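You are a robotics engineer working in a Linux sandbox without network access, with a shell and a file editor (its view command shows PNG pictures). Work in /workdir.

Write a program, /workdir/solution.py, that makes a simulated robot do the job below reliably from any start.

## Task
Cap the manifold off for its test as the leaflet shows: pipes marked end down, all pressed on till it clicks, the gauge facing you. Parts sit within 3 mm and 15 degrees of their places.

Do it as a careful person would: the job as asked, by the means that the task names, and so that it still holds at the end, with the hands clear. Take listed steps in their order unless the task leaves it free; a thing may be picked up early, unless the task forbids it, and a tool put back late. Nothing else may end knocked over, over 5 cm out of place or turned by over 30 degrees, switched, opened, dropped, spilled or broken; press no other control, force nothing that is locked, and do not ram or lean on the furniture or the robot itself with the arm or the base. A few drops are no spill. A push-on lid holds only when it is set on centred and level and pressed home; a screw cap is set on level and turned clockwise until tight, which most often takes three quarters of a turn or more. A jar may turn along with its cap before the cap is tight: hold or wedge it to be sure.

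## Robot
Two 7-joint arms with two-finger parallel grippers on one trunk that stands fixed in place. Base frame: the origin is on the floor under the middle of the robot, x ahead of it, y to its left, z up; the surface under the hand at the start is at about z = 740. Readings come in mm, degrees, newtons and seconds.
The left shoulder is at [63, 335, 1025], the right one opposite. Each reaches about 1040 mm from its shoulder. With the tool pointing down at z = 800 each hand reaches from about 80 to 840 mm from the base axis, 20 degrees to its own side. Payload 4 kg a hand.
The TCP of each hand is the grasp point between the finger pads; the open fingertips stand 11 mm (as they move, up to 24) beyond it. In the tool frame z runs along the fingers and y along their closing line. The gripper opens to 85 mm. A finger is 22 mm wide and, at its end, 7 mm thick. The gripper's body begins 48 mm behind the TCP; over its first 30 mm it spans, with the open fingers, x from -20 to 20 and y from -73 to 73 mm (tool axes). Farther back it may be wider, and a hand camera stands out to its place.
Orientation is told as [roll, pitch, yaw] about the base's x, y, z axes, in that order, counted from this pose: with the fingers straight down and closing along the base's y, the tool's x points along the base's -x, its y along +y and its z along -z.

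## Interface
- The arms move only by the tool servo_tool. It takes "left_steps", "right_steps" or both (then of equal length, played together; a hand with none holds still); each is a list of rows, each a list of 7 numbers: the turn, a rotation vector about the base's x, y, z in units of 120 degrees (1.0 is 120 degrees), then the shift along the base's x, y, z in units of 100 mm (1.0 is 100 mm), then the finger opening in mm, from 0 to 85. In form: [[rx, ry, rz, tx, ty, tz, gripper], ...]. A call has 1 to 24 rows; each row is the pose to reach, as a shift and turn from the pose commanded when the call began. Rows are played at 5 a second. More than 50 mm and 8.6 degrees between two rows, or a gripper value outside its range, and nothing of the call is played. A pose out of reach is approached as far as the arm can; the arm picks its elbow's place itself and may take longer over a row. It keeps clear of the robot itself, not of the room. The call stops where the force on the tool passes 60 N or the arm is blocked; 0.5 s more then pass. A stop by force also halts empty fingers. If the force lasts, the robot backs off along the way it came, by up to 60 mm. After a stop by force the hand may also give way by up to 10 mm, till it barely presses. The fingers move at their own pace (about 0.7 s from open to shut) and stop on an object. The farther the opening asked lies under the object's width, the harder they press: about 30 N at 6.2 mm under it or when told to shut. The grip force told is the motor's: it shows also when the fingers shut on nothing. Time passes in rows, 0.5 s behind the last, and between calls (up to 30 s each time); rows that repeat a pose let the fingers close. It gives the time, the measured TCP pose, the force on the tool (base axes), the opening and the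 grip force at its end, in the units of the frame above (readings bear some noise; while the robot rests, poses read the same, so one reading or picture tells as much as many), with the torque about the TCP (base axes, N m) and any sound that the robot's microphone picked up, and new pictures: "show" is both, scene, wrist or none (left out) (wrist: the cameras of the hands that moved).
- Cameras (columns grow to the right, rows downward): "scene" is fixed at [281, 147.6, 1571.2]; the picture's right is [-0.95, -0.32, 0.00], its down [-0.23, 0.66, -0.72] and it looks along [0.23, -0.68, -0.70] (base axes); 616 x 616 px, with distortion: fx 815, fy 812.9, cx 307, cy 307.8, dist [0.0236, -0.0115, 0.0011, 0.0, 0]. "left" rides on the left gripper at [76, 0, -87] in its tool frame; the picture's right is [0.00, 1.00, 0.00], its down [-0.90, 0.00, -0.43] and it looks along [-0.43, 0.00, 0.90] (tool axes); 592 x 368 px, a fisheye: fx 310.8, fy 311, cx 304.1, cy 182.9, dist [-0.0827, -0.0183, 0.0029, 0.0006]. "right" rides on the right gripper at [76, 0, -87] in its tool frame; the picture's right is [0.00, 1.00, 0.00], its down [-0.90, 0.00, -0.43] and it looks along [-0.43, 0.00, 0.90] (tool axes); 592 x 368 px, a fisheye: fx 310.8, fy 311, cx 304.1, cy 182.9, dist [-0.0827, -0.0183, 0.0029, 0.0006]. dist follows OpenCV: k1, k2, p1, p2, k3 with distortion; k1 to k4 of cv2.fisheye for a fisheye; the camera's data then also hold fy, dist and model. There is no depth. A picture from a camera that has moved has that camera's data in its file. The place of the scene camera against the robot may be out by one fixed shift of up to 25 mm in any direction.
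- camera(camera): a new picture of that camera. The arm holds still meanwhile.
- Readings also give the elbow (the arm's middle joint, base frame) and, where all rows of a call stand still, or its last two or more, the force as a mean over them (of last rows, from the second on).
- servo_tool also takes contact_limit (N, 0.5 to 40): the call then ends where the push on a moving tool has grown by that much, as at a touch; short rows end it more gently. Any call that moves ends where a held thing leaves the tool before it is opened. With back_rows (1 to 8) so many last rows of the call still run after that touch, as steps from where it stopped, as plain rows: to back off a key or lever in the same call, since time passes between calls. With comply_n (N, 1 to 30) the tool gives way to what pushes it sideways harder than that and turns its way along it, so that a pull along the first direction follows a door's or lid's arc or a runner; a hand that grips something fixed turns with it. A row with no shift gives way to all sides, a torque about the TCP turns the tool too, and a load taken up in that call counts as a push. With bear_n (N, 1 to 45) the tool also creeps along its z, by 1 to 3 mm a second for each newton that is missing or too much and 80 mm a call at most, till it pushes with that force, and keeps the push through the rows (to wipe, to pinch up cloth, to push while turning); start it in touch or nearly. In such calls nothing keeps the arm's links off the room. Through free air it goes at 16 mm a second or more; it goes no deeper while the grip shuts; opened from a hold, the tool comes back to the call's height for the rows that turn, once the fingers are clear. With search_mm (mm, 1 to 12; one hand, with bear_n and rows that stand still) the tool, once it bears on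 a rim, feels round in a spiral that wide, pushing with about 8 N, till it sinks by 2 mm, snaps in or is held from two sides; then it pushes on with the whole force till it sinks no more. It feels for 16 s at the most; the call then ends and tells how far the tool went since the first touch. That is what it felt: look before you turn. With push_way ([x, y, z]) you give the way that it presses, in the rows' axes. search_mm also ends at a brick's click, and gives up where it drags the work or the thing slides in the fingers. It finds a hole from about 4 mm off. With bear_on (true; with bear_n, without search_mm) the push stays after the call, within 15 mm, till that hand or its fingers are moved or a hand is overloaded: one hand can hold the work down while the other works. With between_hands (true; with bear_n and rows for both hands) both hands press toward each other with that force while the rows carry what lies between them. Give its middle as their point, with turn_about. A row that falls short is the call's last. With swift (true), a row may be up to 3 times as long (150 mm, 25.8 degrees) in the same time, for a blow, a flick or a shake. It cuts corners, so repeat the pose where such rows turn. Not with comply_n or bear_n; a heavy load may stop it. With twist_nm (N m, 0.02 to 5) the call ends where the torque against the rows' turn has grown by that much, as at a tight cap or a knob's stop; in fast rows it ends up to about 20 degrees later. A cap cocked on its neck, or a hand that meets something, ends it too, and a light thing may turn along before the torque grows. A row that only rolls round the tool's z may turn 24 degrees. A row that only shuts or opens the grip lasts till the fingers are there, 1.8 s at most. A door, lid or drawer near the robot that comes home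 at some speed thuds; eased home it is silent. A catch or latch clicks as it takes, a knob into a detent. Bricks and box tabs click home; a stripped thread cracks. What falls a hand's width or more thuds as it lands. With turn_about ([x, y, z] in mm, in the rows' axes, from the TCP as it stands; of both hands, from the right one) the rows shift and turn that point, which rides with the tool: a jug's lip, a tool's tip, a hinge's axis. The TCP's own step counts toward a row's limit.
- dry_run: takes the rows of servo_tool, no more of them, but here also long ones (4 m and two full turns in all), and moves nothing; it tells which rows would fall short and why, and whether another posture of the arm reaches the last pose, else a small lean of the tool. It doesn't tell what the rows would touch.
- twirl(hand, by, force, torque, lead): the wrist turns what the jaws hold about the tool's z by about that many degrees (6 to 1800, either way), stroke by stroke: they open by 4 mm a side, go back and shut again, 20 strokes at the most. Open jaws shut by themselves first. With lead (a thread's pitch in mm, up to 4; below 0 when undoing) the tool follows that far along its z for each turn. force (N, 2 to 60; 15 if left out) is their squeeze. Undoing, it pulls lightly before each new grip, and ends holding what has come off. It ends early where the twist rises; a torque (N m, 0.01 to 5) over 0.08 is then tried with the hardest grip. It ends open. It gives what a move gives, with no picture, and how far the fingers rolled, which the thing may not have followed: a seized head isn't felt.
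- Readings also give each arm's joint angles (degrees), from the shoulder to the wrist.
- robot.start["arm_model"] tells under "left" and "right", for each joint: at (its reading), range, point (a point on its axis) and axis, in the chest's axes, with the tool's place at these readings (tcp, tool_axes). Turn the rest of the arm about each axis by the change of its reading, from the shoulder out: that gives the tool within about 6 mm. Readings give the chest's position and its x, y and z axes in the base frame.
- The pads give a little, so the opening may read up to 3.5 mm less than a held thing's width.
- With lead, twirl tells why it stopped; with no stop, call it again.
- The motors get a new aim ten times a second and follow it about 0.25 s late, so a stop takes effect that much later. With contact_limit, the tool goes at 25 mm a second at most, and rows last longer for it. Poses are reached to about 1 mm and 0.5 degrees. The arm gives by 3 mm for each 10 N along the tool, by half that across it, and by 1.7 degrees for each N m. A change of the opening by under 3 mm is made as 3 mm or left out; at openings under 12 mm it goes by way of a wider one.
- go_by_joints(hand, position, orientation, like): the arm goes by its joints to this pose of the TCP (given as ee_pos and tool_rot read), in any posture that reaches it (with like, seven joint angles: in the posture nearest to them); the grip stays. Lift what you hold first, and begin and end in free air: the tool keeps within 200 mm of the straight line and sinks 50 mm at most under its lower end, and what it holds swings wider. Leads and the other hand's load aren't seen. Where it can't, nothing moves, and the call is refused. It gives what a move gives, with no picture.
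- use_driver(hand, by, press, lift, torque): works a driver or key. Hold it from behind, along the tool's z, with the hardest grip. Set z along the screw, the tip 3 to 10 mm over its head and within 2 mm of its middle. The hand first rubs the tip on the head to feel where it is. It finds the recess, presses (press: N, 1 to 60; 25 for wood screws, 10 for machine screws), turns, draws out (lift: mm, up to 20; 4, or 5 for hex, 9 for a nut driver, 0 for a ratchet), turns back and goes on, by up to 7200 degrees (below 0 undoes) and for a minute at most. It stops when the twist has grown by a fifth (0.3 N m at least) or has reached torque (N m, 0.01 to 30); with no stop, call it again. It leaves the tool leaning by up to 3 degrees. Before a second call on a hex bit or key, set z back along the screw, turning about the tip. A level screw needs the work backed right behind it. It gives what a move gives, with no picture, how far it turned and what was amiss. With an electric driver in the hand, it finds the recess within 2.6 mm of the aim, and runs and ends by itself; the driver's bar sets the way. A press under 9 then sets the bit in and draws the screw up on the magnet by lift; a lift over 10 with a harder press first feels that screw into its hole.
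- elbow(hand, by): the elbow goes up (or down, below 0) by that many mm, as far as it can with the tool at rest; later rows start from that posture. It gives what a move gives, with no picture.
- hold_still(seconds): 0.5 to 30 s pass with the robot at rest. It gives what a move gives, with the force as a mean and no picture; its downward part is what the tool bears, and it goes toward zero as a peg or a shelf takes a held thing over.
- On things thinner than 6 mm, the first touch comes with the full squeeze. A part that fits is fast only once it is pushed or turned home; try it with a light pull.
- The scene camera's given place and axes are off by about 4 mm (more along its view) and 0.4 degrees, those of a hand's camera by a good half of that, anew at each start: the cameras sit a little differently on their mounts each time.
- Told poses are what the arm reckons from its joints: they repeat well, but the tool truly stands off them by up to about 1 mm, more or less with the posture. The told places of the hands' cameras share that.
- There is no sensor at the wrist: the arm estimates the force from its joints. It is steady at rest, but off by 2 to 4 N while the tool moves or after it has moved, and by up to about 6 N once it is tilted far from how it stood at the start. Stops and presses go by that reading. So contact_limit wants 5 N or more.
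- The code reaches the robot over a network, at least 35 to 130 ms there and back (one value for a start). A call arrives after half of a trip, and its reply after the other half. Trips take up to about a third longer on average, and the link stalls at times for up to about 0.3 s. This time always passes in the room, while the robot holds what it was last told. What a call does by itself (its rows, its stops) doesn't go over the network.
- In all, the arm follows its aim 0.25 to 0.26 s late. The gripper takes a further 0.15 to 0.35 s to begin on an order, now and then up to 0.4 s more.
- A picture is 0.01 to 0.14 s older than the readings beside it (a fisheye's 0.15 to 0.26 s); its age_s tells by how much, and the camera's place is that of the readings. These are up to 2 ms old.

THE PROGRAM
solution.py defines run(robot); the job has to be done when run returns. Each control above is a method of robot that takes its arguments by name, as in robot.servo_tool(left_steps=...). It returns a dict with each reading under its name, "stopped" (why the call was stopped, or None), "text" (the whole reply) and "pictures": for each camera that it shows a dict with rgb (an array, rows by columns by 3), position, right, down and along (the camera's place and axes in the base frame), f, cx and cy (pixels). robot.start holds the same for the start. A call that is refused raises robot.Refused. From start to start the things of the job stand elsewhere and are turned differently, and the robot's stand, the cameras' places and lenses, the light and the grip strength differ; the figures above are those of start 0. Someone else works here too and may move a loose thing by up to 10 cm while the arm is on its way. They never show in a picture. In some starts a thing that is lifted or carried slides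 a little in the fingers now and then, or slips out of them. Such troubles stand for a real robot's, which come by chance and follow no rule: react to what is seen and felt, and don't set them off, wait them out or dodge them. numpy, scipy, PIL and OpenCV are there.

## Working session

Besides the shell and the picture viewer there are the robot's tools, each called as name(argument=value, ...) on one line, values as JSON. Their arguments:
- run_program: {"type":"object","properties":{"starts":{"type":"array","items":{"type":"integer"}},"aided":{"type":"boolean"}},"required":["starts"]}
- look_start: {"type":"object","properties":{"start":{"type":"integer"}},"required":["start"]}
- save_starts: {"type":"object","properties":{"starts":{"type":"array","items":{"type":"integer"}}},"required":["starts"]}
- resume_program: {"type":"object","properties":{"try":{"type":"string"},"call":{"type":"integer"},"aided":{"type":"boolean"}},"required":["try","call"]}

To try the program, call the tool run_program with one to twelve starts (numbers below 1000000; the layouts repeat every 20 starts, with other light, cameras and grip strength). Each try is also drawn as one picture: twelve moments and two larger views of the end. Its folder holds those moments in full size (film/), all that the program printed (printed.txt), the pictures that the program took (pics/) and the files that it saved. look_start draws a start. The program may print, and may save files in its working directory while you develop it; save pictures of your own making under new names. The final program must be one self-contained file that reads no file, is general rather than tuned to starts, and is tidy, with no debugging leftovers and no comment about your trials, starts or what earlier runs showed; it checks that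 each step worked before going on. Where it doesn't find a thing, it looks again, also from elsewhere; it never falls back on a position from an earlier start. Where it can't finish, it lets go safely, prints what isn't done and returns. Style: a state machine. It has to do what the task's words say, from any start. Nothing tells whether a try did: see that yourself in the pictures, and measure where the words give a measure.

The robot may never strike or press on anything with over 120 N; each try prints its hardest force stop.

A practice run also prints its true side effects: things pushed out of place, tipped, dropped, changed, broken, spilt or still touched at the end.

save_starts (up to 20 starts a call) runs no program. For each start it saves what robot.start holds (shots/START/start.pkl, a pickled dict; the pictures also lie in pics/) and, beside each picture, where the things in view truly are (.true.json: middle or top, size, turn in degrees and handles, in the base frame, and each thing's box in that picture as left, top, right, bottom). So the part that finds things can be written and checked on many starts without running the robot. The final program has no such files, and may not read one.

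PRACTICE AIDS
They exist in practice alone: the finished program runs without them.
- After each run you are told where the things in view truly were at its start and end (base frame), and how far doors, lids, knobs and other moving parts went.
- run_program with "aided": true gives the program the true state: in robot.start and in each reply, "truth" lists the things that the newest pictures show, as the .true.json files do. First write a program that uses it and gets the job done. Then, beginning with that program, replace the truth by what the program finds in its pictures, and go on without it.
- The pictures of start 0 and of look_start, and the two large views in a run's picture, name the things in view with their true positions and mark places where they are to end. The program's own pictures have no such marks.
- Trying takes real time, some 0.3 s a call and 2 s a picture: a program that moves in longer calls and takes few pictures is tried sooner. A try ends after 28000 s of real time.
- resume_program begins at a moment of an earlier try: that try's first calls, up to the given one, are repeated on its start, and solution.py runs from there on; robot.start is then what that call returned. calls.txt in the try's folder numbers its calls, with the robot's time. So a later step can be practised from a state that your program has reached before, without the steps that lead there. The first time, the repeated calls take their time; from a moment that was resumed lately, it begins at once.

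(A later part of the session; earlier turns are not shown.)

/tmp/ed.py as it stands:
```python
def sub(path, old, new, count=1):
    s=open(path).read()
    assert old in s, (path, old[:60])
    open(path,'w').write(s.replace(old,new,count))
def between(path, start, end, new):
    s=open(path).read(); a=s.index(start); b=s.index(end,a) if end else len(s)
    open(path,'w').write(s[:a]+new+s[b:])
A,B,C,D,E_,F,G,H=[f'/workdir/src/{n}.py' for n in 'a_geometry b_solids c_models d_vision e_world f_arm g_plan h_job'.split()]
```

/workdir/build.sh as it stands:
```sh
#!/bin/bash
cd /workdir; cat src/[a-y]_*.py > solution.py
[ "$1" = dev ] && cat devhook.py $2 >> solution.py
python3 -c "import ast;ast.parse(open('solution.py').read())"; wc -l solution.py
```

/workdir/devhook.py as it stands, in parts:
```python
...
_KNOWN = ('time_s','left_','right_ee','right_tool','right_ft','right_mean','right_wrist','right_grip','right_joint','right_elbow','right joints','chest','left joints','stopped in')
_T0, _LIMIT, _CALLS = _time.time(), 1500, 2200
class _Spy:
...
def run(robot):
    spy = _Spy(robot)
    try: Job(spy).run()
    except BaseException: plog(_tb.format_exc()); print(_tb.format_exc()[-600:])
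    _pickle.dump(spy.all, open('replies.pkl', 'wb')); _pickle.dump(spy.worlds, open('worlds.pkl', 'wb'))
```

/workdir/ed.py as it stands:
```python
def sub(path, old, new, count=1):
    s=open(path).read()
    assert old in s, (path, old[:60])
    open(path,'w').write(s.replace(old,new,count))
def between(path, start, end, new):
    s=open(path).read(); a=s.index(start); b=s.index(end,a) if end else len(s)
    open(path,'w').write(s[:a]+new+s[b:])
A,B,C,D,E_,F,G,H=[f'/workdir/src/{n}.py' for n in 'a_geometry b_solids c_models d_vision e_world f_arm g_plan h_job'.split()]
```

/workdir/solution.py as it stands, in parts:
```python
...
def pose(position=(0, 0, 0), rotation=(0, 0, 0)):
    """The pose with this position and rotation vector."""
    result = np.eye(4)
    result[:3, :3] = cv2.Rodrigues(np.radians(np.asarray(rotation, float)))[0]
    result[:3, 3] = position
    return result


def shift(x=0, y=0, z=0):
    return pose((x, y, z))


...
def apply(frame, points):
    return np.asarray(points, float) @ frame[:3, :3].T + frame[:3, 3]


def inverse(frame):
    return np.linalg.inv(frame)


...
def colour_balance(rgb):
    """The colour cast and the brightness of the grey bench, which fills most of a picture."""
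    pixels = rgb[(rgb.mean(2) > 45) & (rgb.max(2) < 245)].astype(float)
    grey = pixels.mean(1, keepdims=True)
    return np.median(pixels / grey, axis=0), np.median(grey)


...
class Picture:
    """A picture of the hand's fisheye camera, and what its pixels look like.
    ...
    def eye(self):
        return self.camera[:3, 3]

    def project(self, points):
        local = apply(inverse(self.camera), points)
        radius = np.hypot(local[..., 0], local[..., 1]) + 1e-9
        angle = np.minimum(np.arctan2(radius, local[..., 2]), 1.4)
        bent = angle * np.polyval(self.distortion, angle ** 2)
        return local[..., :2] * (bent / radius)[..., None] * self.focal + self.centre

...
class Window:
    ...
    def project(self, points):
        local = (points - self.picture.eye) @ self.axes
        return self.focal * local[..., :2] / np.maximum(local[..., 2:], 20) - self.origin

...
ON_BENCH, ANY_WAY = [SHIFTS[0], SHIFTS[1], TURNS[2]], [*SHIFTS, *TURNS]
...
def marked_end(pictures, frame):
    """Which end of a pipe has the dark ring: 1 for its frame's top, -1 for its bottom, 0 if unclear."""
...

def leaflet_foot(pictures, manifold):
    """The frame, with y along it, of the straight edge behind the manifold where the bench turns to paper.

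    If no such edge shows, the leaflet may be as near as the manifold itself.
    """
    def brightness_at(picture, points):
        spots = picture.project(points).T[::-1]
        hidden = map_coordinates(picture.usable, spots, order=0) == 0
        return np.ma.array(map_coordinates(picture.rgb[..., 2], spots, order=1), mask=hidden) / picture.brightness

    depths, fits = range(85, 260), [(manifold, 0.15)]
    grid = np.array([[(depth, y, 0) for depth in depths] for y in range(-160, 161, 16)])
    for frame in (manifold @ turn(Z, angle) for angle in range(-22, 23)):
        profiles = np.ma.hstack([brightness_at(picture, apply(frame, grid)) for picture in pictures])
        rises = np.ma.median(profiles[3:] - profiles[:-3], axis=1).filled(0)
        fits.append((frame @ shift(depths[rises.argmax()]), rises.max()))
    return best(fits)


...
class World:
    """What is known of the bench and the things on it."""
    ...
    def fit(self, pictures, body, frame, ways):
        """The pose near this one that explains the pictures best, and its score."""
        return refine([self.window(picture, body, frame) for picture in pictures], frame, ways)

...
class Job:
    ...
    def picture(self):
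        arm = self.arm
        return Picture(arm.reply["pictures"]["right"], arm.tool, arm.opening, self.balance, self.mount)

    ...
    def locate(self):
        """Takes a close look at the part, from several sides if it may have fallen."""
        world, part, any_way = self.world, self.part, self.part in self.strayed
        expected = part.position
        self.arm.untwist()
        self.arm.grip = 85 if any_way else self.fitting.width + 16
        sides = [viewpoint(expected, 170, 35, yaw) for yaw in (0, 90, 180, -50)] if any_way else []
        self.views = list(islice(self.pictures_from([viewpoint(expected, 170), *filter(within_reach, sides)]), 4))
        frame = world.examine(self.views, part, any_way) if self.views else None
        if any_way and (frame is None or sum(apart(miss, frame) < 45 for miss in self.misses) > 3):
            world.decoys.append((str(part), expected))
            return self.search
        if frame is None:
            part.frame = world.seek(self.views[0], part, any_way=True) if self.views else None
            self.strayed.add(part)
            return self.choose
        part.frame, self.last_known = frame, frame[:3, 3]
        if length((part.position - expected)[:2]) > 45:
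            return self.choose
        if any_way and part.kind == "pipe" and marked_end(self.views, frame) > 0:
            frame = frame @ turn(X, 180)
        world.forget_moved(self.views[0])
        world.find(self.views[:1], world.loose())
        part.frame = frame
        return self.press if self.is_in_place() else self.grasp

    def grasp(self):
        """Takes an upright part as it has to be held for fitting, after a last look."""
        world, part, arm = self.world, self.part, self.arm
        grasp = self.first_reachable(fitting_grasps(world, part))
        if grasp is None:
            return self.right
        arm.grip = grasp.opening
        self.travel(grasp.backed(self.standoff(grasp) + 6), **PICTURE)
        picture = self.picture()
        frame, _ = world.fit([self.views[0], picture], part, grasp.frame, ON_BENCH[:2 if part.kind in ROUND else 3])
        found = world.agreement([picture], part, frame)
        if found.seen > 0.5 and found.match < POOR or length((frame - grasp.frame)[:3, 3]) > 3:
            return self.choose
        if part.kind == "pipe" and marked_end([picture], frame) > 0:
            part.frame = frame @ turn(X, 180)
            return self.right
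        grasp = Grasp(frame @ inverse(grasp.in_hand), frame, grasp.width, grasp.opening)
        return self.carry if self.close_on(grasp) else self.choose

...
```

```bash
cd /workdir && python3 - <<'E'
from ed import *
sub(D,'''def leaflet_foot(pictures, manifold):
''','''def shows_mouth(pictures, frame):
    """Whether the upper end of a standing stop end has the dark collar."""
    def collar_brightness(picture):
        reds = map_coordinates(picture.rgb[..., 0], picture.project(rings).transpose(2, 0, 1)[::-1], order=1)
        return np.median(reds[2:5].min(0)) / max(np.percentile(reds, 90), 1)

    top = np.copysign(14.5, frame[2, 2])
    rings = apply(frame, [[(radius * np.cos(a), radius * np.sin(a), top) for a in np.radians(range(0, 360, 15))]
                          for radius in (0, 3, 8, 9, 10, 12)])
    return np.median([collar_brightness(picture) for picture in pictures]) < 0.57


def is_reversed(pictures, part, frame):
    """Whether a part whose ends have the same shape is the other way round than its frame says."""
    if part.kind == "stop end" and abs(frame[2, 2]) > 0.85:
        return shows_mouth(pictures, frame) == (frame[2, 2] > 0)
    return part.kind == "pipe" and marked_end(pictures, frame) > 0


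def leaflet_foot(pictures, manifold):
''')
sub(H,'if any_way and part.kind == "pipe" and marked_end(self.views, frame) > 0:','if any_way and is_reversed(self.views, part, frame):')
sub(H,'if part.kind == "pipe" and marked_end([picture], frame) > 0:','if is_reversed([picture], part, frame):')
E
./build.sh && python3 lint.py && cat > t20.py <<'E'
# is_reversed on every last look at a stop end in the final-file runs, and on the mouth-up views
import sys,glob,json,cv2,numpy as np,pickle
from solution import *
import solution as S
def load(f,bal):
    d=json.load(open(f)); d['rgb']=cv2.imread(f[:-4]+'png')[...,::-1].copy()
    cam=pose(d['position'],Rotation.from_matrix(np.array([d['right'],d['down'],d['along']]).T).as_rotvec(degrees=True))
    m=np.eye(4); m[:3,:3]=np.array([[0,1,0],[-.9,0,-.43],[-.43,0,.9]]).T/np.array([1,.9975,.9975]); m[:3,3]=(76,0,-87)
    return Picture(d,cam@inverse(m),42,bal,np.eye(4))
keep=np.median
for run_ in sys.argv[1:]:
    fs=sorted(glob.glob(f'runs/{run_}/pics/*_right.json'),key=lambda f:int(f.split('/')[-1].split('_')[0]))
    bal=colour_balance(cv2.imread(fs[0][:-4]+'png')[...,::-1]); P=[json.load(open(f))['position'] for f in fs]
    k=next(i for i,p in enumerate(P) if i>14 and abs(p[1]+488)<8 and abs(p[0]-557)<8 and p[2]>1010)
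    out=[]
    for f,p in zip(fs[k:],P[k:]):
        if 888<p[2]<895:
            pic=load(f,bal); w=World(); part=w.parts[-1]
            tool=pic.told@inverse(np.array([[0,-.902,-.431,76],[1,0,0,0],[0,-.431,.902,-87],[0,0,0,1.]]))
            fr,_=w.fit([pic],part,shift(*tool[:2,3],754.5),ON_BENCH[:2])
            last=[]; np.median=lambda a,**k:(last.append(keep(a,**k)),last[-1])[1]
            r=is_reversed([pic],part,fr); np.median=keep
            out.append((f.split('/')[-1][:-11],round(float(last[-1]),2),'REV' if r else ''))
    print(run_,' '.join(f'{a}:{b}{c}' for a,b,c in out))
E
ls runs | grep -E "^02[56]_" | xargs -P 6 -n 2 python3 t20.py | sort
```

```text
1684 solution.py
[]
025_start60 293:0.94 309:0.93 330:0.9 351:0.94
025_start61 263:0.94 281:0.91 299:0.91 318:0.94
025_start62 270:0.91 287:0.89 306:0.92 324:0.86
025_start63 255:0.94 272:0.91 288:0.92 304:0.92
025_start64 259:0.93 280:0.93 298:0.92 315:0.94
025_start65 284:0.91 301:0.91 319:0.95 336:0.92
025_start66 275:0.91 293:0.87 314:0.91 335:0.92
025_start67 288:0.94 304:0.93 320:0.93 336:0.93
025_start68 448:0.94 463:0.93 479:0.92 495:0.93
025_start69 278:0.92 299:0.9 321:0.91 342:0.91
025_start70 259:0.93 276:0.93 293:0.88 309:0.92
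025_start71 286:0.92 303:0.92 319:0.91 339:0.91
026_start72 278:0.93 299:0.9 317:0.92 339:0.94
026_start73 268:0.94 286:0.92 316:0.31REV 347:0.28REV 395:0.3REV 445:0.25REV 530:0.94 556:0.94 576:0.9
026_start74 330:0.92 348:0.91 367:0.91 384:0.93
026_start75 295:0.93
026_start76 300:0.94 321:0.91 343:0.91 364:0.91
026_start77 265:0.95 284:0.9 305:0.95 325:0.91
026_start78 266:0.94 288:0.95 309:0.92 330:0.91
026_start79 282:0.9 344:0.94 362:0.91 378:0.91 395:0.92
```

```bash
cd /workdir && cp solution.py /tmp/final_candidate_027.py && rm -rf /tmp/src_027 && cp -r src /tmp/src_027 && sed "s/^_KINDS = .*/_KINDS = ('stop end', 'gauge')\n_steps = leaflet_steps\ndef leaflet_steps(): return [s for s in _steps() if s.name != 'liner']/" drophook.py > drophook2.py && sed -i 's/_time.time(), 1500, 2200/_time.time(), 2700, 2200/; s/print(_tb.format_exc()\[-600:\])/print(_tb.format_exc()[-60:])/' devhook.py && ./build.sh dev drophook2.py
```

```text
1795 solution.py
```

run_program(starts=[160,161,163,165,168,171,173,175], aided=true)

```text
start 160: the program ran to its end; ended at 1278 s after 544 calls; force stops 0; side effects: none; picture: runs/027_start160/film.png
truly, at the start (base frame, mm): white pipe liner middle [507.0, -334.0, 757.0], turned 90.0 degrees; white pipe liner middle [559.0, -334.0, 757.0], turned 90.0 degrees; white pipe liner middle [611.0, -334.0, 757.0], turned 90.0 degrees; white pipe liner middle [663.0, -334.0, 757.0], turned 90.0 degrees; red valve handle middle [382.0, -640.0, 750.0], turned -107.0 degrees; red pipe tail middle [559.0, -286.0, 789.0], turned 90.0 degrees; push-fit stop end middle [436.0, -474.0, 754.0], turned 123.0 degrees; yellow valve handle middle [451.0, -535.0, 750.0], turned -93.0 degrees; yellow pipe tail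 middle [663.0, -286.0, 789.0], turned 90.0 degrees; push-fit stop end middle [478.0, -399.0, 754.0], turned 81.0 degrees; green valve handle middle [425.0, -687.0, 750.0], turned -98.0 degrees; green pipe tail middle [507.0, -286.0, 789.0], turned 90.0 degrees; push-fit stop end middle [510.0, -508.0, 754.0], turned 100.0 degrees; blue valve handle middle [449.0, -633.0, 750.0], turned -77.0 degrees; blue pipe tail middle [611.0, -286.0, 789.0], turned 90.0 degrees; push-fit stop end middle [511.0, -568.0, 754.0], turned 72.0 degrees
truly, at the end (base frame, mm): white pipe liner middle [507.0, -334.0, 757.0], turned 90.0 degrees; white pipe liner middle [559.0, -334.0, 757.0], turned 90.0 degrees; white pipe liner middle [611.0, -335.0, 757.0], turned 82.0 degrees; white pipe liner middle [663.0, -334.0, 757.0], turned 90.0 degrees; red valve handle middle [583.0, -488.0, 812.0], turned -90.0 degrees; red pipe tail middle [633.0, -488.0, 839.0], turned 90.0 degrees; push-fit stop end middle [634.0, -543.0, 874.0], turned -11.0 degrees; yellow valve handle middle [583.0, -543.0, 812.0], turned -90.0 degrees; yellow pipe tail middle [633.0, -543.0, 839.0], turned 90.0 degrees; push-fit stop end middle [633.0, -488.0, 873.0], turned 66.0 degrees; green valve handle middle [583.0, -598.0, 812.0], turned -90.0 degrees; green pipe tail middle [633.0, -598.0, 839.0], turned 90.0 degrees; push-fit stop end middle [619.0, -575.0, 761.0], turned -158.0 degrees; blue valve handle middle [583.0, -653.0, 812.0], turned -90.0 degrees; blue pipe tail middle [633.0, -653.0, 839.0], turned 90.0 degrees; push-fit stop end middle [622.0, -625.0, 759.0], turned -110.0 degrees
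carry: The part has left the fingers. 
carry: The part has left the fingers. 
carry: The part has left the fingers. 
carry: The part has left the fingers. 
carry: The part has left the fingers. 
The manifold is capped off.

start 161: the program ran to its end; ended at 1364 s after 607 calls; force stops 0; side effects: none; picture: runs/027_start161/film.png
truly, at the start (base frame, mm): white pipe liner middle [507.0, -334.0, 757.0], turned 90.0 degrees; white pipe liner middle [559.0, -334.0, 757.0], turned 90.0 degrees; white pipe liner middle [611.0, -334.0, 757.0], turned 90.0 degrees; white pipe liner middle [663.0, -334.0, 757.0], turned 90.0 degrees; red valve handle middle [408.0, -693.0, 750.0], turned -89.0 degrees; red pipe tail middle [559.0, -286.0, 789.0], turned 90.0 degrees; push-fit stop end middle [397.0, -457.0, 754.0], turned 65.0 degrees; yellow valve handle middle [490.0, -614.0, 750.0], turned -99.0 degrees; yellow pipe tail middle [663.0, -286.0, 789.0], turned 90.0 degrees; push-fit stop end middle [412.0, -565.0, 754.0], turned 119.0 degrees; green valve handle middle [385.0, -648.0, 750.0], turned -67.0 degrees; green pipe tail middle [507.0, -286.0, 789.0], turned 90.0 degrees; push-fit stop end middle [477.0, -487.0, 754.0], turned 92.0 degrees; blue valve handle middle [515.0, -729.0, 750.0], turned -61.0 degrees; blue pipe tail middle [611.0, -286.0, 789.0], turned 90.0 degrees; push-fit stop end middle [478.0, -560.0, 754.0], turned 73.0 degrees
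truly, at the end (base frame, mm): white pipe liner middle [507.0, -334.0, 757.0], turned 90.0 degrees; white pipe liner middle [559.0, -334.0, 757.0], turned 90.0 degrees; white pipe liner middle [611.0, -334.0, 757.0], turned 90.0 degrees; white pipe liner middle [663.0, -334.0, 757.0], turned 90.0 degrees; red valve handle middle [583.0, -488.0, 812.0], turned -90.0 degrees; red pipe tail middle [633.0, -488.0, 839.0], turned 90.0 degrees; push-fit stop end middle [633.0, -488.0, 874.0], turned 162.0 degrees; yellow valve handle middle [583.0, -543.0, 812.0], turned -90.0 degrees; yellow pipe tail middle [633.0, -543.0, 839.0], turned 90.0 degrees; push-fit stop end middle [633.0, -543.0, 873.0], turned 116.0 degrees; green valve handle middle [583.0, -598.0, 812.0], turned -90.0 degrees; green pipe tail middle [633.0, -598.0, 839.0], turned 90.0 degrees; push-fit stop end middle [633.0, -598.0, 873.0], turned -9.0 degrees; blue valve handle middle [583.0, -653.0, 812.0], turned -90.0 degrees; blue pipe tail middle [633.0, -653.0, 839.0], turned 90.0 degrees; push-fit stop end middle [633.0, -653.0, 874.0], turned 70.0 degrees
carry: The part has left the fingers. 
carry: The part has left the fingers. 
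carry: The part has left the fingers. 
carry: The part has left the fingers. 
carry: The part has left the fingers. 
The manifold is capped off.

start 163: the program ran to its end; ended at 1294 s after 579 calls; force stops 0; side effects: none; picture: runs/027_start163/film.png
truly, at the start (base frame, mm): white pipe liner middle [507.0, -334.0, 757.0], turned 90.0 degrees; white pipe liner middle [559.0, -334.0, 757.0], turned 90.0 degrees; white pipe liner middle [611.0, -334.0, 757.0], turned 90.0 degrees; white pipe liner middle [663.0, -334.0, 757.0], turned 90.0 degrees; red valve handle middle [399.0, -642.0, 750.0], turned -98.0 degrees; red pipe tail middle [559.0, -286.0, 789.0], turned 90.0 degrees; push-fit stop end middle [380.0, -482.0, 754.0], turned 111.0 degrees; yellow valve handle middle [461.0, -619.0, 750.0], turned -102.0 degrees; yellow pipe tail middle [663.0, -286.0, 789.0], turned 90.0 degrees; push-fit stop end middle [478.0, -458.0, 754.0], turned 85.0 degrees; green valve handle middle [509.0, -778.0, 750.0], turned -119.0 degrees; green pipe tail middle [507.0, -286.0, 789.0], turned 90.0 degrees; push-fit stop end middle [426.0, -542.0, 754.0], turned 110.0 degrees; blue valve handle middle [481.0, -710.0, 750.0], turned -62.0 degrees; blue pipe tail middle [611.0, -286.0, 789.0], turned 90.0 degrees; push-fit stop end middle [490.0, -509.0, 754.0], turned 92.0 degrees
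truly, at the end (base frame, mm): white pipe liner middle [507.0, -334.0, 757.0], turned 90.0 degrees; white pipe liner middle [559.0, -334.0, 757.0], turned 90.0 degrees; white pipe liner middle [611.0, -334.0, 757.0], turned 90.0 degrees; white pipe liner middle [663.0, -334.0, 757.0], turned 90.0 degrees; red valve handle middle [583.0, -488.0, 812.0], turned -85.0 degrees; red pipe tail middle [633.0, -488.0, 839.0], turned 93.0 degrees; push-fit stop end middle [633.0, -488.0, 874.0], turned 152.0 degrees; yellow valve handle middle [583.0, -543.0, 812.0], turned -90.0 degrees; yellow pipe tail middle [633.0, -543.0, 839.0], turned 91.0 degrees; push-fit stop end middle [633.0, -598.0, 874.0], turned -175.0 degrees; green valve handle middle [583.0, -598.0, 812.0], turned -90.0 degrees; green pipe tail middle [633.0, -598.0, 839.0], turned 91.0 degrees; push-fit stop end middle [633.0, -543.0, 873.0], turned -108.0 degrees; blue valve handle middle [583.0, -653.0, 812.0], turned -90.0 degrees; blue pipe tail middle [633.0, -653.0, 839.0], turned 91.0 degrees; push-fit stop end middle [616.0, -577.0, 760.0], turned 16.0 degrees
carry: The part has left the fingers. 
carry: The part has left the fingers. 
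carry: The part has left the fingers. 
carry: The part has left the fingers. 
carry: The part has left the fingers. 
The manifold is capped off.

start 165: the program ran to its end; ended at 1565 s after 717 calls; force stops 0; side effects: mf stop blue on the floor; picture: runs/027_start165/film.png
truly, at the start (base frame, mm): white pipe liner middle [507.0, -334.0, 757.0], turned 90.0 degrees; white pipe liner middle [559.0, -334.0, 757.0], turned 90.0 degrees; white pipe liner middle [611.0, -334.0, 757.0], turned 90.0 degrees; red valve handle middle [377.0, -608.0, 750.0], turned -115.0 degrees; red pipe tail middle [559.0, -286.0, 789.0], turned 90.0 degrees; push-fit stop end middle [427.0, -490.0, 754.0], turned 67.0 degrees; yellow valve handle middle [465.0, -608.0, 750.0], turned -97.0 degrees; yellow pipe tail middle [663.0, -286.0, 789.0], turned 90.0 degrees; push-fit stop end middle [503.0, -398.0, 754.0], turned 88.0 degrees; green valve handle middle [600.0, -830.0, 750.0], turned -113.0 degrees; green pipe tail middle [507.0, -286.0, 789.0], turned 90.0 degrees; push-fit stop end middle [494.0, -475.0, 754.0], turned 93.0 degrees; blue valve handle middle [486.0, -660.0, 750.0], turned -42.0 degrees; blue pipe tail middle [611.0, -286.0, 789.0], turned 90.0 degrees; push-fit stop end middle [465.0, -551.0, 754.0], turned 97.0 degrees; pressure gauge middle [585.0, -765.0, 788.0], turned -90.0 degrees
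truly, at the end (base frame, mm): white pipe liner middle [507.0, -334.0, 757.0], turned 90.0 degrees; white pipe liner middle [559.0, -334.0, 757.0], turned 90.0 degrees; white pipe liner middle [611.0, -334.0, 757.0], turned 90.0 degrees; white pipe liner middle [663.0, -334.0, 757.0], turned 90.0 degrees; red valve handle middle [583.0, -488.0, 812.0], turned -90.0 degrees; red pipe tail middle [633.0, -488.0, 839.0], turned 90.0 degrees; push-fit stop end middle [633.0, -543.0, 874.0], turned -74.0 degrees; yellow valve handle middle [583.0, -543.0, 812.0], turned -90.0 degrees; yellow pipe tail middle [633.0, -543.0, 839.0], turned 90.0 degrees; push-fit stop end middle [634.0, -488.0, 874.0], turned 35.0 degrees; green valve handle middle [583.0, -598.0, 812.0], turned 90.0 degrees; green pipe tail middle [633.0, -598.0, 839.0], turned 90.0 degrees; push-fit stop end middle [633.0, -653.0, 874.0], turned 50.0 degrees; blue valve handle middle [583.0, -653.0, 812.0], turned -90.0 degrees; blue pipe tail middle [633.0, -653.0, 839.0], turned 90.0 degrees; push-fit stop end middle [165.0, -187.0, 18.0], turned -163.0 degrees
carry: The part has left the fingers. 
carry: The part has left the fingers. 
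carry: The part has left the fingers. 
carry: The part has left the fingers. 
carry: The part has left the fingers. 
The manifold is capped off.

start 168: the program ran to its end; ended at 1644 s after 734 calls; force stops 0; side effects: none; picture: runs/027_start168/film.png
truly, at the start (base frame, mm): white pipe liner middle [507.0, -334.0, 757.0], turned 90.0 degrees; white pipe liner middle [559.0, -334.0, 757.0], turned 90.0 degrees; white pipe liner middle [611.0, -334.0, 757.0], turned 90.0 degrees; white pipe liner middle [663.0, -334.0, 757.0], turned 90.0 degrees; red valve handle middle [413.0, -622.0, 750.0], turned -126.0 degrees; red pipe tail middle [559.0, -286.0, 789.0], turned 90.0 degrees; push-fit stop end middle [496.0, -406.0, 754.0], turned 94.0 degrees; yellow valve handle middle [493.0, -621.0, 750.0], turned -92.0 degrees; yellow pipe tail middle [663.0, -286.0, 789.0], turned 90.0 degrees; push-fit stop end middle [429.0, -517.0, 754.0], turned 82.0 degrees; green valve handle middle [579.0, -831.0, 750.0], turned -93.0 degrees; green pipe tail middle [507.0, -286.0, 789.0], turned 90.0 degrees; push-fit stop end middle [512.0, -461.0, 754.0], turned 68.0 degrees; blue valve handle middle [510.0, -682.0, 750.0], turned -85.0 degrees; blue pipe tail middle [611.0, -286.0, 789.0], turned 90.0 degrees; push-fit stop end middle [451.0, -560.0, 754.0], turned 91.0 degrees
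truly, at the end (base frame, mm): white pipe liner middle [507.0, -334.0, 757.0], turned 90.0 degrees; white pipe liner middle [559.0, -334.0, 757.0], turned 90.0 degrees; white pipe liner middle [611.0, -334.0, 757.0], turned 90.0 degrees; white pipe liner middle [663.0, -334.0, 757.0], turned 90.0 degrees; red valve handle middle [583.0, -488.0, 812.0], turned -90.0 degrees; red pipe tail middle [633.0, -488.0, 839.0], turned 90.0 degrees; push-fit stop end middle [634.0, -488.0, 874.0], turned -90.0 degrees; yellow valve handle middle [583.0, -543.0, 812.0], turned -90.0 degrees; yellow pipe tail middle [633.0, -543.0, 839.0], turned 90.0 degrees; push-fit stop end middle [634.0, -543.0, 874.0], turned -30.0 degrees; green valve handle middle [583.0, -598.0, 812.0], turned 90.0 degrees; green pipe tail middle [633.0, -598.0, 839.0], turned 90.0 degrees; push-fit stop end middle [633.0, -653.0, 873.0], turned 90.0 degrees; blue valve handle middle [583.0, -653.0, 812.0], turned -90.0 degrees; blue pipe tail middle [633.0, -653.0, 839.0], turned 90.0 degrees; push-fit stop end middle [633.0, -598.0, 874.0], turned -121.0 degrees
carry: The part has left the fingers. 
carry: The part has left the fingers. 
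carry: The part has left the fingers. 
carry: The part has left the fingers. 
carry: The part has left the fingers. 
The manifold is capped off.

start 171: the program ran to its end; ended at 1640 s after 761 calls; force stops 0; side effects: none; picture: runs/027_start171/film.png
truly, at the start (base frame, mm): white pipe liner middle [507.0, -334.0, 757.0], turned 90.0 degrees; white pipe liner middle [559.0, -334.0, 757.0], turned 90.0 degrees; white pipe liner middle [611.0, -334.0, 757.0], turned 90.0 degrees; white pipe liner middle [663.0, -334.0, 757.0], turned 90.0 degrees; red valve handle middle [361.0, -596.0, 750.0], turned -131.0 degrees; red pipe tail middle [559.0, -286.0, 789.0], turned 90.0 degrees; push-fit stop end middle [442.0, -398.0, 754.0], turned 69.0 degrees; yellow valve handle middle [513.0, -562.0, 750.0], turned -99.0 degrees; yellow pipe tail middle [663.0, -286.0, 789.0], turned 90.0 degrees; push-fit stop end middle [436.0, -552.0, 754.0], turned 100.0 degrees; green valve handle middle [501.0, -754.0, 750.0], turned -113.0 degrees; green pipe tail middle [507.0, -286.0, 789.0], turned 90.0 degrees; push-fit stop end middle [515.0, -437.0, 754.0], turned 83.0 degrees; blue valve handle middle [463.0, -684.0, 750.0], turned -100.0 degrees; blue pipe tail middle [611.0, -286.0, 789.0], turned 90.0 degrees; push-fit stop end middle [461.0, -502.0, 754.0], turned 108.0 degrees
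truly, at the end (base frame, mm): white pipe liner middle [507.0, -334.0, 757.0], turned 90.0 degrees; white pipe liner middle [559.0, -334.0, 757.0], turned 90.0 degrees; white pipe liner middle [611.0, -334.0, 757.0], turned 90.0 degrees; white pipe liner middle [663.0, -334.0, 757.0], turned 90.0 degrees; red valve handle middle [583.0, -488.0, 812.0], turned -90.0 degrees; red pipe tail middle [633.0, -488.0, 839.0], turned 91.0 degrees; push-fit stop end middle [690.0, -105.0, 755.0], turned 169.0 degrees; yellow valve handle middle [583.0, -543.0, 812.0], turned -90.0 degrees; yellow pipe tail middle [633.0, -543.0, 839.0], turned 90.0 degrees; push-fit stop end middle [633.0, -543.0, 873.0], turned 172.0 degrees; green valve handle middle [583.0, -598.0, 812.0], turned -90.0 degrees; green pipe tail middle [633.0, -598.0, 839.0], turned 90.0 degrees; push-fit stop end middle [641.0, -623.0, 760.0], turned 12.0 degrees; blue valve handle middle [583.0, -653.0, 812.0], turned -90.0 degrees; blue pipe tail middle [633.0, -653.0, 839.0], turned 90.0 degrees; push-fit stop end middle [633.0, -598.0, 873.0], turned 170.0 degrees
carry: The part has left the fingers. 
carry: The part has left the fingers. 
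carry: The part has left the fingers. 
carry: The part has left the fingers. 
put_down: The part has left the fingers. 
carry: The part has left the fingers. 
carry: The part has left the fingers. 
The manifold is capped off.

start 173: the program ran to its end; ended at 1012 s after 488 calls; force stops 0; side effects: none; picture: runs/027_start173/film.png
truly, at the start (base frame, mm): white pipe liner middle [507.0, -334.0, 757.0], turned 90.0 degrees; white pipe liner middle [559.0, -335.0, 757.0], turned 78.0 degrees; white pipe liner middle [611.0, -334.0, 757.0], turned 90.0 degrees; white pipe liner middle [663.0, -334.0, 757.0], turned 90.0 degrees; red valve handle middle [426.0, -695.0, 750.0], turned -96.0 degrees; red pipe tail middle [559.0, -286.0, 789.0], turned 90.0 degrees; push-fit stop end middle [463.0, -369.0, 754.0], turned 115.0 degrees; yellow valve handle middle [504.0, -612.0, 750.0], turned -133.0 degrees; yellow pipe tail middle [663.0, -286.0, 789.0], turned 90.0 degrees; push-fit stop end middle [422.0, -532.0, 754.0], turned 68.0 degrees; green valve handle middle [410.0, -658.0, 750.0], turned -82.0 degrees; green pipe tail middle [507.0, -286.0, 789.0], turned 90.0 degrees; push-fit stop end middle [490.0, -480.0, 754.0], turned 115.0 degrees; blue valve handle middle [406.0, -578.0, 750.0], turned -99.0 degrees; blue pipe tail middle [611.0, -286.0, 789.0], turned 90.0 degrees; push-fit stop end middle [474.0, -559.0, 754.0], turned 104.0 degrees
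truly, at the end (base frame, mm): white pipe liner middle [507.0, -334.0, 757.0], turned 90.0 degrees; white pipe liner middle [559.0, -335.0, 757.0], turned 78.0 degrees; white pipe liner middle [611.0, -334.0, 757.0], turned 90.0 degrees; white pipe liner middle [752.0, -324.0, 747.0], turned -56.0 degrees; red valve handle middle [583.0, -488.0, 812.0], turned -90.0 degrees; red pipe tail middle [633.0, -488.0, 839.0], turned 90.0 degrees; push-fit stop end middle [634.0, -340.0, 769.0], turned 29.0 degrees; yellow valve handle middle [583.0, -543.0, 812.0], turned -90.0 degrees; yellow pipe tail middle [633.0, -543.0, 839.0], turned 90.0 degrees; push-fit stop end middle [633.0, -543.0, 874.0], turned 170.0 degrees; green valve handle middle [583.0, -598.0, 812.0], turned -90.0 degrees; green pipe tail middle [633.0, -598.0, 839.0], turned 90.0 degrees; push-fit stop end middle [633.0, -598.0, 874.0], turned 122.0 degrees; blue valve handle middle [583.0, -653.0, 812.0], turned -90.0 degrees; blue pipe tail middle [633.0, -653.0, 839.0], turned 90.0 degrees; push-fit stop end middle [633.0, -653.0, 874.0], turned 102.0 degrees
carry: The part has left the fingers. 
carry: The part has left the fingers. 
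carry: The part has left the fingers. 
carry: The part has left the fingers. 
carry: The part has left the fingers. 
carry: The part has left the fingers. 
The manifold is capped off.

start 175: the program ran to its end; ended at 1748 s after 789 calls; force stops 0; side effects: none; picture: runs/027_start175/film.png
truly, at the start (base frame, mm): white pipe liner middle [507.0, -334.0, 757.0], turned 90.0 degrees; white pipe liner middle [559.0, -334.0, 757.0], turned 90.0 degrees; white pipe liner middle [611.0, -334.0, 757.0], turned 90.0 degrees; white pipe liner middle [663.0, -334.0, 757.0], turned 90.0 degrees; red valve handle middle [419.0, -622.0, 750.0], turned -123.0 degrees; red pipe tail middle [559.0, -286.0, 789.0], turned 90.0 degrees; push-fit stop end middle [483.0, -400.0, 754.0], turned 100.0 degrees; yellow valve handle middle [488.0, -613.0, 750.0], turned -120.0 degrees; yellow pipe tail middle [663.0, -286.0, 789.0], turned 90.0 degrees; push-fit stop end middle [455.0, -448.0, 754.0], turned 75.0 degrees; green valve handle middle [520.0, -800.0, 750.0], turned -106.0 degrees; green pipe tail middle [507.0, -286.0, 789.0], turned 90.0 degrees; push-fit stop end middle [440.0, -538.0, 754.0], turned 75.0 degrees; blue valve handle middle [488.0, -687.0, 750.0], turned -70.0 degrees; blue pipe tail middle [611.0, -286.0, 789.0], turned 90.0 degrees; push-fit stop end middle [504.0, -500.0, 754.0], turned 105.0 degrees
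truly, at the end (base frame, mm): white pipe liner middle [507.0, -334.0, 757.0], turned 90.0 degrees; white pipe liner middle [559.0, -334.0, 757.0], turned 90.0 degrees; white pipe liner middle [611.0, -334.0, 757.0], turned 90.0 degrees; white pipe liner middle [663.0, -334.0, 757.0], turned 90.0 degrees; red valve handle middle [583.0, -488.0, 812.0], turned -90.0 degrees; red pipe tail middle [633.0, -488.0, 839.0], turned 90.0 degrees; push-fit stop end middle [633.0, -488.0, 873.0], turned 60.0 degrees; yellow valve handle middle [583.0, -543.0, 812.0], turned -90.0 degrees; yellow pipe tail middle [633.0, -543.0, 839.0], turned 90.0 degrees; push-fit stop end middle [633.0, -543.0, 874.0], turned -60.0 degrees; green valve handle middle [583.0, -598.0, 812.0], turned -90.0 degrees; green pipe tail middle [633.0, -598.0, 839.0], turned 90.0 degrees; push-fit stop end middle [633.0, -598.0, 874.0], turned 66.0 degrees; blue valve handle middle [583.0, -653.0, 812.0], turned -90.0 degrees; blue pipe tail middle [633.0, -653.0, 839.0], turned 91.0 degrees; push-fit stop end middle [635.0, -624.0, 760.0], turned 2.0 degrees
carry: The part has left the fingers. 
carry: The part has left the fingers. 
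carry: The part has left the fingers. 
put_down: The part has left the fingers. 
carry: The part has left the fingers. 
carry: The part has left the fingers. 
put_down: The part has left the fingers. 
carry: The part has left the fingers. 
carry: The part has left the fingers. 
  ^^^^^^^^^^^^^^^^^^^^^^^^^^^^^^^^
KeyboardInterrupt: guard
```

```bash
cd /workdir && ./build.sh && python3 lint.py; md5sum solution.py /tmp/final_candidate_027.py; wc -l solution.py; ls runs | tail -20
```

```text
1684 solution.py
[]
93b1b9c35f4e6b870671e05321caafef  solution.py
93b1b9c35f4e6b870671e05321caafef  /tmp/final_candidate_027.py
1684 solution.py
025_start68
025_start69
025_start70
025_start71
026_start72
026_start73
026_start74
026_start75
026_start76
026_start77
026_start78
026_start79
027_start160
027_start161
027_start163
027_start165
027_start168
027_start171
027_start173
027_start175
```

```bash
cd /workdir && python3 drops.py 027 all 2>&1 | tail -80; grep -n FAILED runs/027_*/log.txt | head -60
```

```text
027_start160
   176 FAIL stop end -4 ([622,-625,759],-110,90) pSlgRVlgRVlgRV
   218 FAIL stop end -2 ([619,-575,761],-158,180) pSlgRVlgRVlgRV
   260 ok   stop end -6 ([439,-428,753],-30,90),([619,-575,761],-158,180) SlSlgRDlgcip
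   333 ok   stop end -7 ([252,-538,753],28,90),([619,-575,761],-158,180) SlSlSlgRDlgcip
   454 ok   gauge -3  pSllgRlgRlgRDlgcip
027_start161
   166 ok   stop end -7 ([527,-592,754],71,0) Sllgcip
   210 ok   stop end -6 ([441,-396,753],92,90) SlSlgRDlgRDlgcip
   309 ok   stop end -8 ([483,-556,754],115,0) Sllgcip
   352 ok   stop end -2 ([461,-348,754],-13,180) pSlSlgRDlgRDlgRDlgcip
   470 FAIL gauge -2  pSllgRVlSllSlSlllgRlSlgR
027_start163
   174 FAIL stop end -5 ([616,-577,760],16,180) pSlSlgRVlgRVlgRV
   229 ok   stop end -2 ([204,-598,753],17,90),([616,-577,760],16,180) pSlSlgRDlgcip
   347 ok   stop end -8 ([449,-596,753],64,90),([616,-577,760],16,180) SllgRDlgRDlgcip
   430 ok   stop end -4 ([423,-499,753],-138,90),([616,-577,760],16,180) pSlSlgRDlgRDlgcip
   532 FAIL gauge -8  SlgRVlgRlgRVlgRV
027_start165
   185 ok   stop end -5 ([535,-523,753],-166,90) pSllgRDlgRDlgcip
   274 FAIL stop end -7 ([164,-188,18],-167,136) SlSlSlS
   431 ok   stop end -8 ([476,-428,753],-95,90),([165,-187,18],-163,135) SllgRDlgRDlgcip
   520 ok   stop end -5 ([491,-479,753],-51,90),([165,-187,18],-163,135) pSlllgRDlgRDlgcip
   620 ok   gauge -5 ([472,-534,760],29,73) pSlSllSlSlgRDlgcip
027_start168
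   205 ok   stop end -5 ([311,-725,753],-148,90),([442,-558,754],89,0) pSlSllSlSlSlSlgRDlgRDlgcip
   374 ok   stop end -3 ([435,-667,753],129,90) pSlSlgRDlgcip
   453 ok   stop end -7 ([490,-651,753],-107,90) SlSlgRDlgRDlgcip
   538 ok   stop end -7 ([519,-374,753],-64,89) SllgRDlgRDlgcip
   629 FAIL gauge -11  SlSllSlSlSlSlSlSllgRVlgRV
027_start171
   184 FAIL stop end -4 ([641,-623,760],12,180) pSlgRVlgRVlgRV
   226 ok   stop end -8 ([641,-623,760],12,180),([523,-534,753],88,90) SlgRDlgRDlgcip
   302 ok   stop end -2 ([484,-545,753],103,90),([641,-623,760],12,180) SlgRDBSlgRDlgRDlgcip
   395 FAIL stop end -2 ([690,-105,755],169,95),([641,-623,760],12,180) pSlSlSlS
   560 FAIL gauge -8  SlSlSlSllSlSlgRlgRlgRVlgRV
027_start173
   201 ok   stop end -7 ([529,-588,754],103,0) Sllgcip
   245 ok   stop end -1 ([633,-598,874],122,0) p
   261 ok   stop end -6 ([379,-492,753],115,90) SlSlgRDlgcip
   334 FAIL stop end -2 ([634,-340,769],29,180) pSlSlSlgRVlgRVlgRV
   404 ok   gauge -4  pSllgRDlgRDlgcip
027_start175
   166 FAIL stop end -3 ([635,-624,760],2,180) pSlgRVlgRVlgRV
   209 ok   stop end -6 ([433,-567,754],74,0) SlSlgcBSllgRDlgRDlgRDBSlgRDlgRDlgcip
   441 ok   stop end -10 ([434,-427,754],87,0) SllgcBSlSlgRDBSllgRDlgRDlgcip
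   598 ok   stop end -3 ([613,-369,754],148,0) pSlSlgcip
   648 ok   gauge -9  SlSllSlSlSlllSlSlSl
{'end': [24, 32], 'gauge': [4, 8]}
runs/027_start160/log.txt:317:FAILED stop end [622.0, -625.0, 759.0]
runs/027_start160/log.txt:388:FAILED stop end [621.0, -575.0, 754.0]
runs/027_start161/log.txt:880:FAILED gauge [620.0, -144.0, 752.0]
runs/027_start163/log.txt:341:FAILED stop end [616.0, -576.0, 753.0]
runs/027_start163/log.txt:796:FAILED gauge [609.0, -529.0, 821.0]
runs/027_start165/log.txt:522:FAILED stop end [566.0, -579.0, 770.0]
runs/027_start168/log.txt:1084:FAILED gauge [753.0, -828.0, 760.0]
runs/027_start171/log.txt:337:FAILED stop end [642.0, -623.0, 754.0]
runs/027_start171/log.txt:715:FAILED stop end [633.0, -487.0, 771.0]
runs/027_start171/log.txt:993:FAILED gauge [603.0, -793.0, 762.0]
runs/027_start173/log.txt:592:FAILED stop end [721.0, -792.0, 753.0]
runs/027_start175/log.txt:307:FAILED stop end [633.0, -622.0, 756.0]
```

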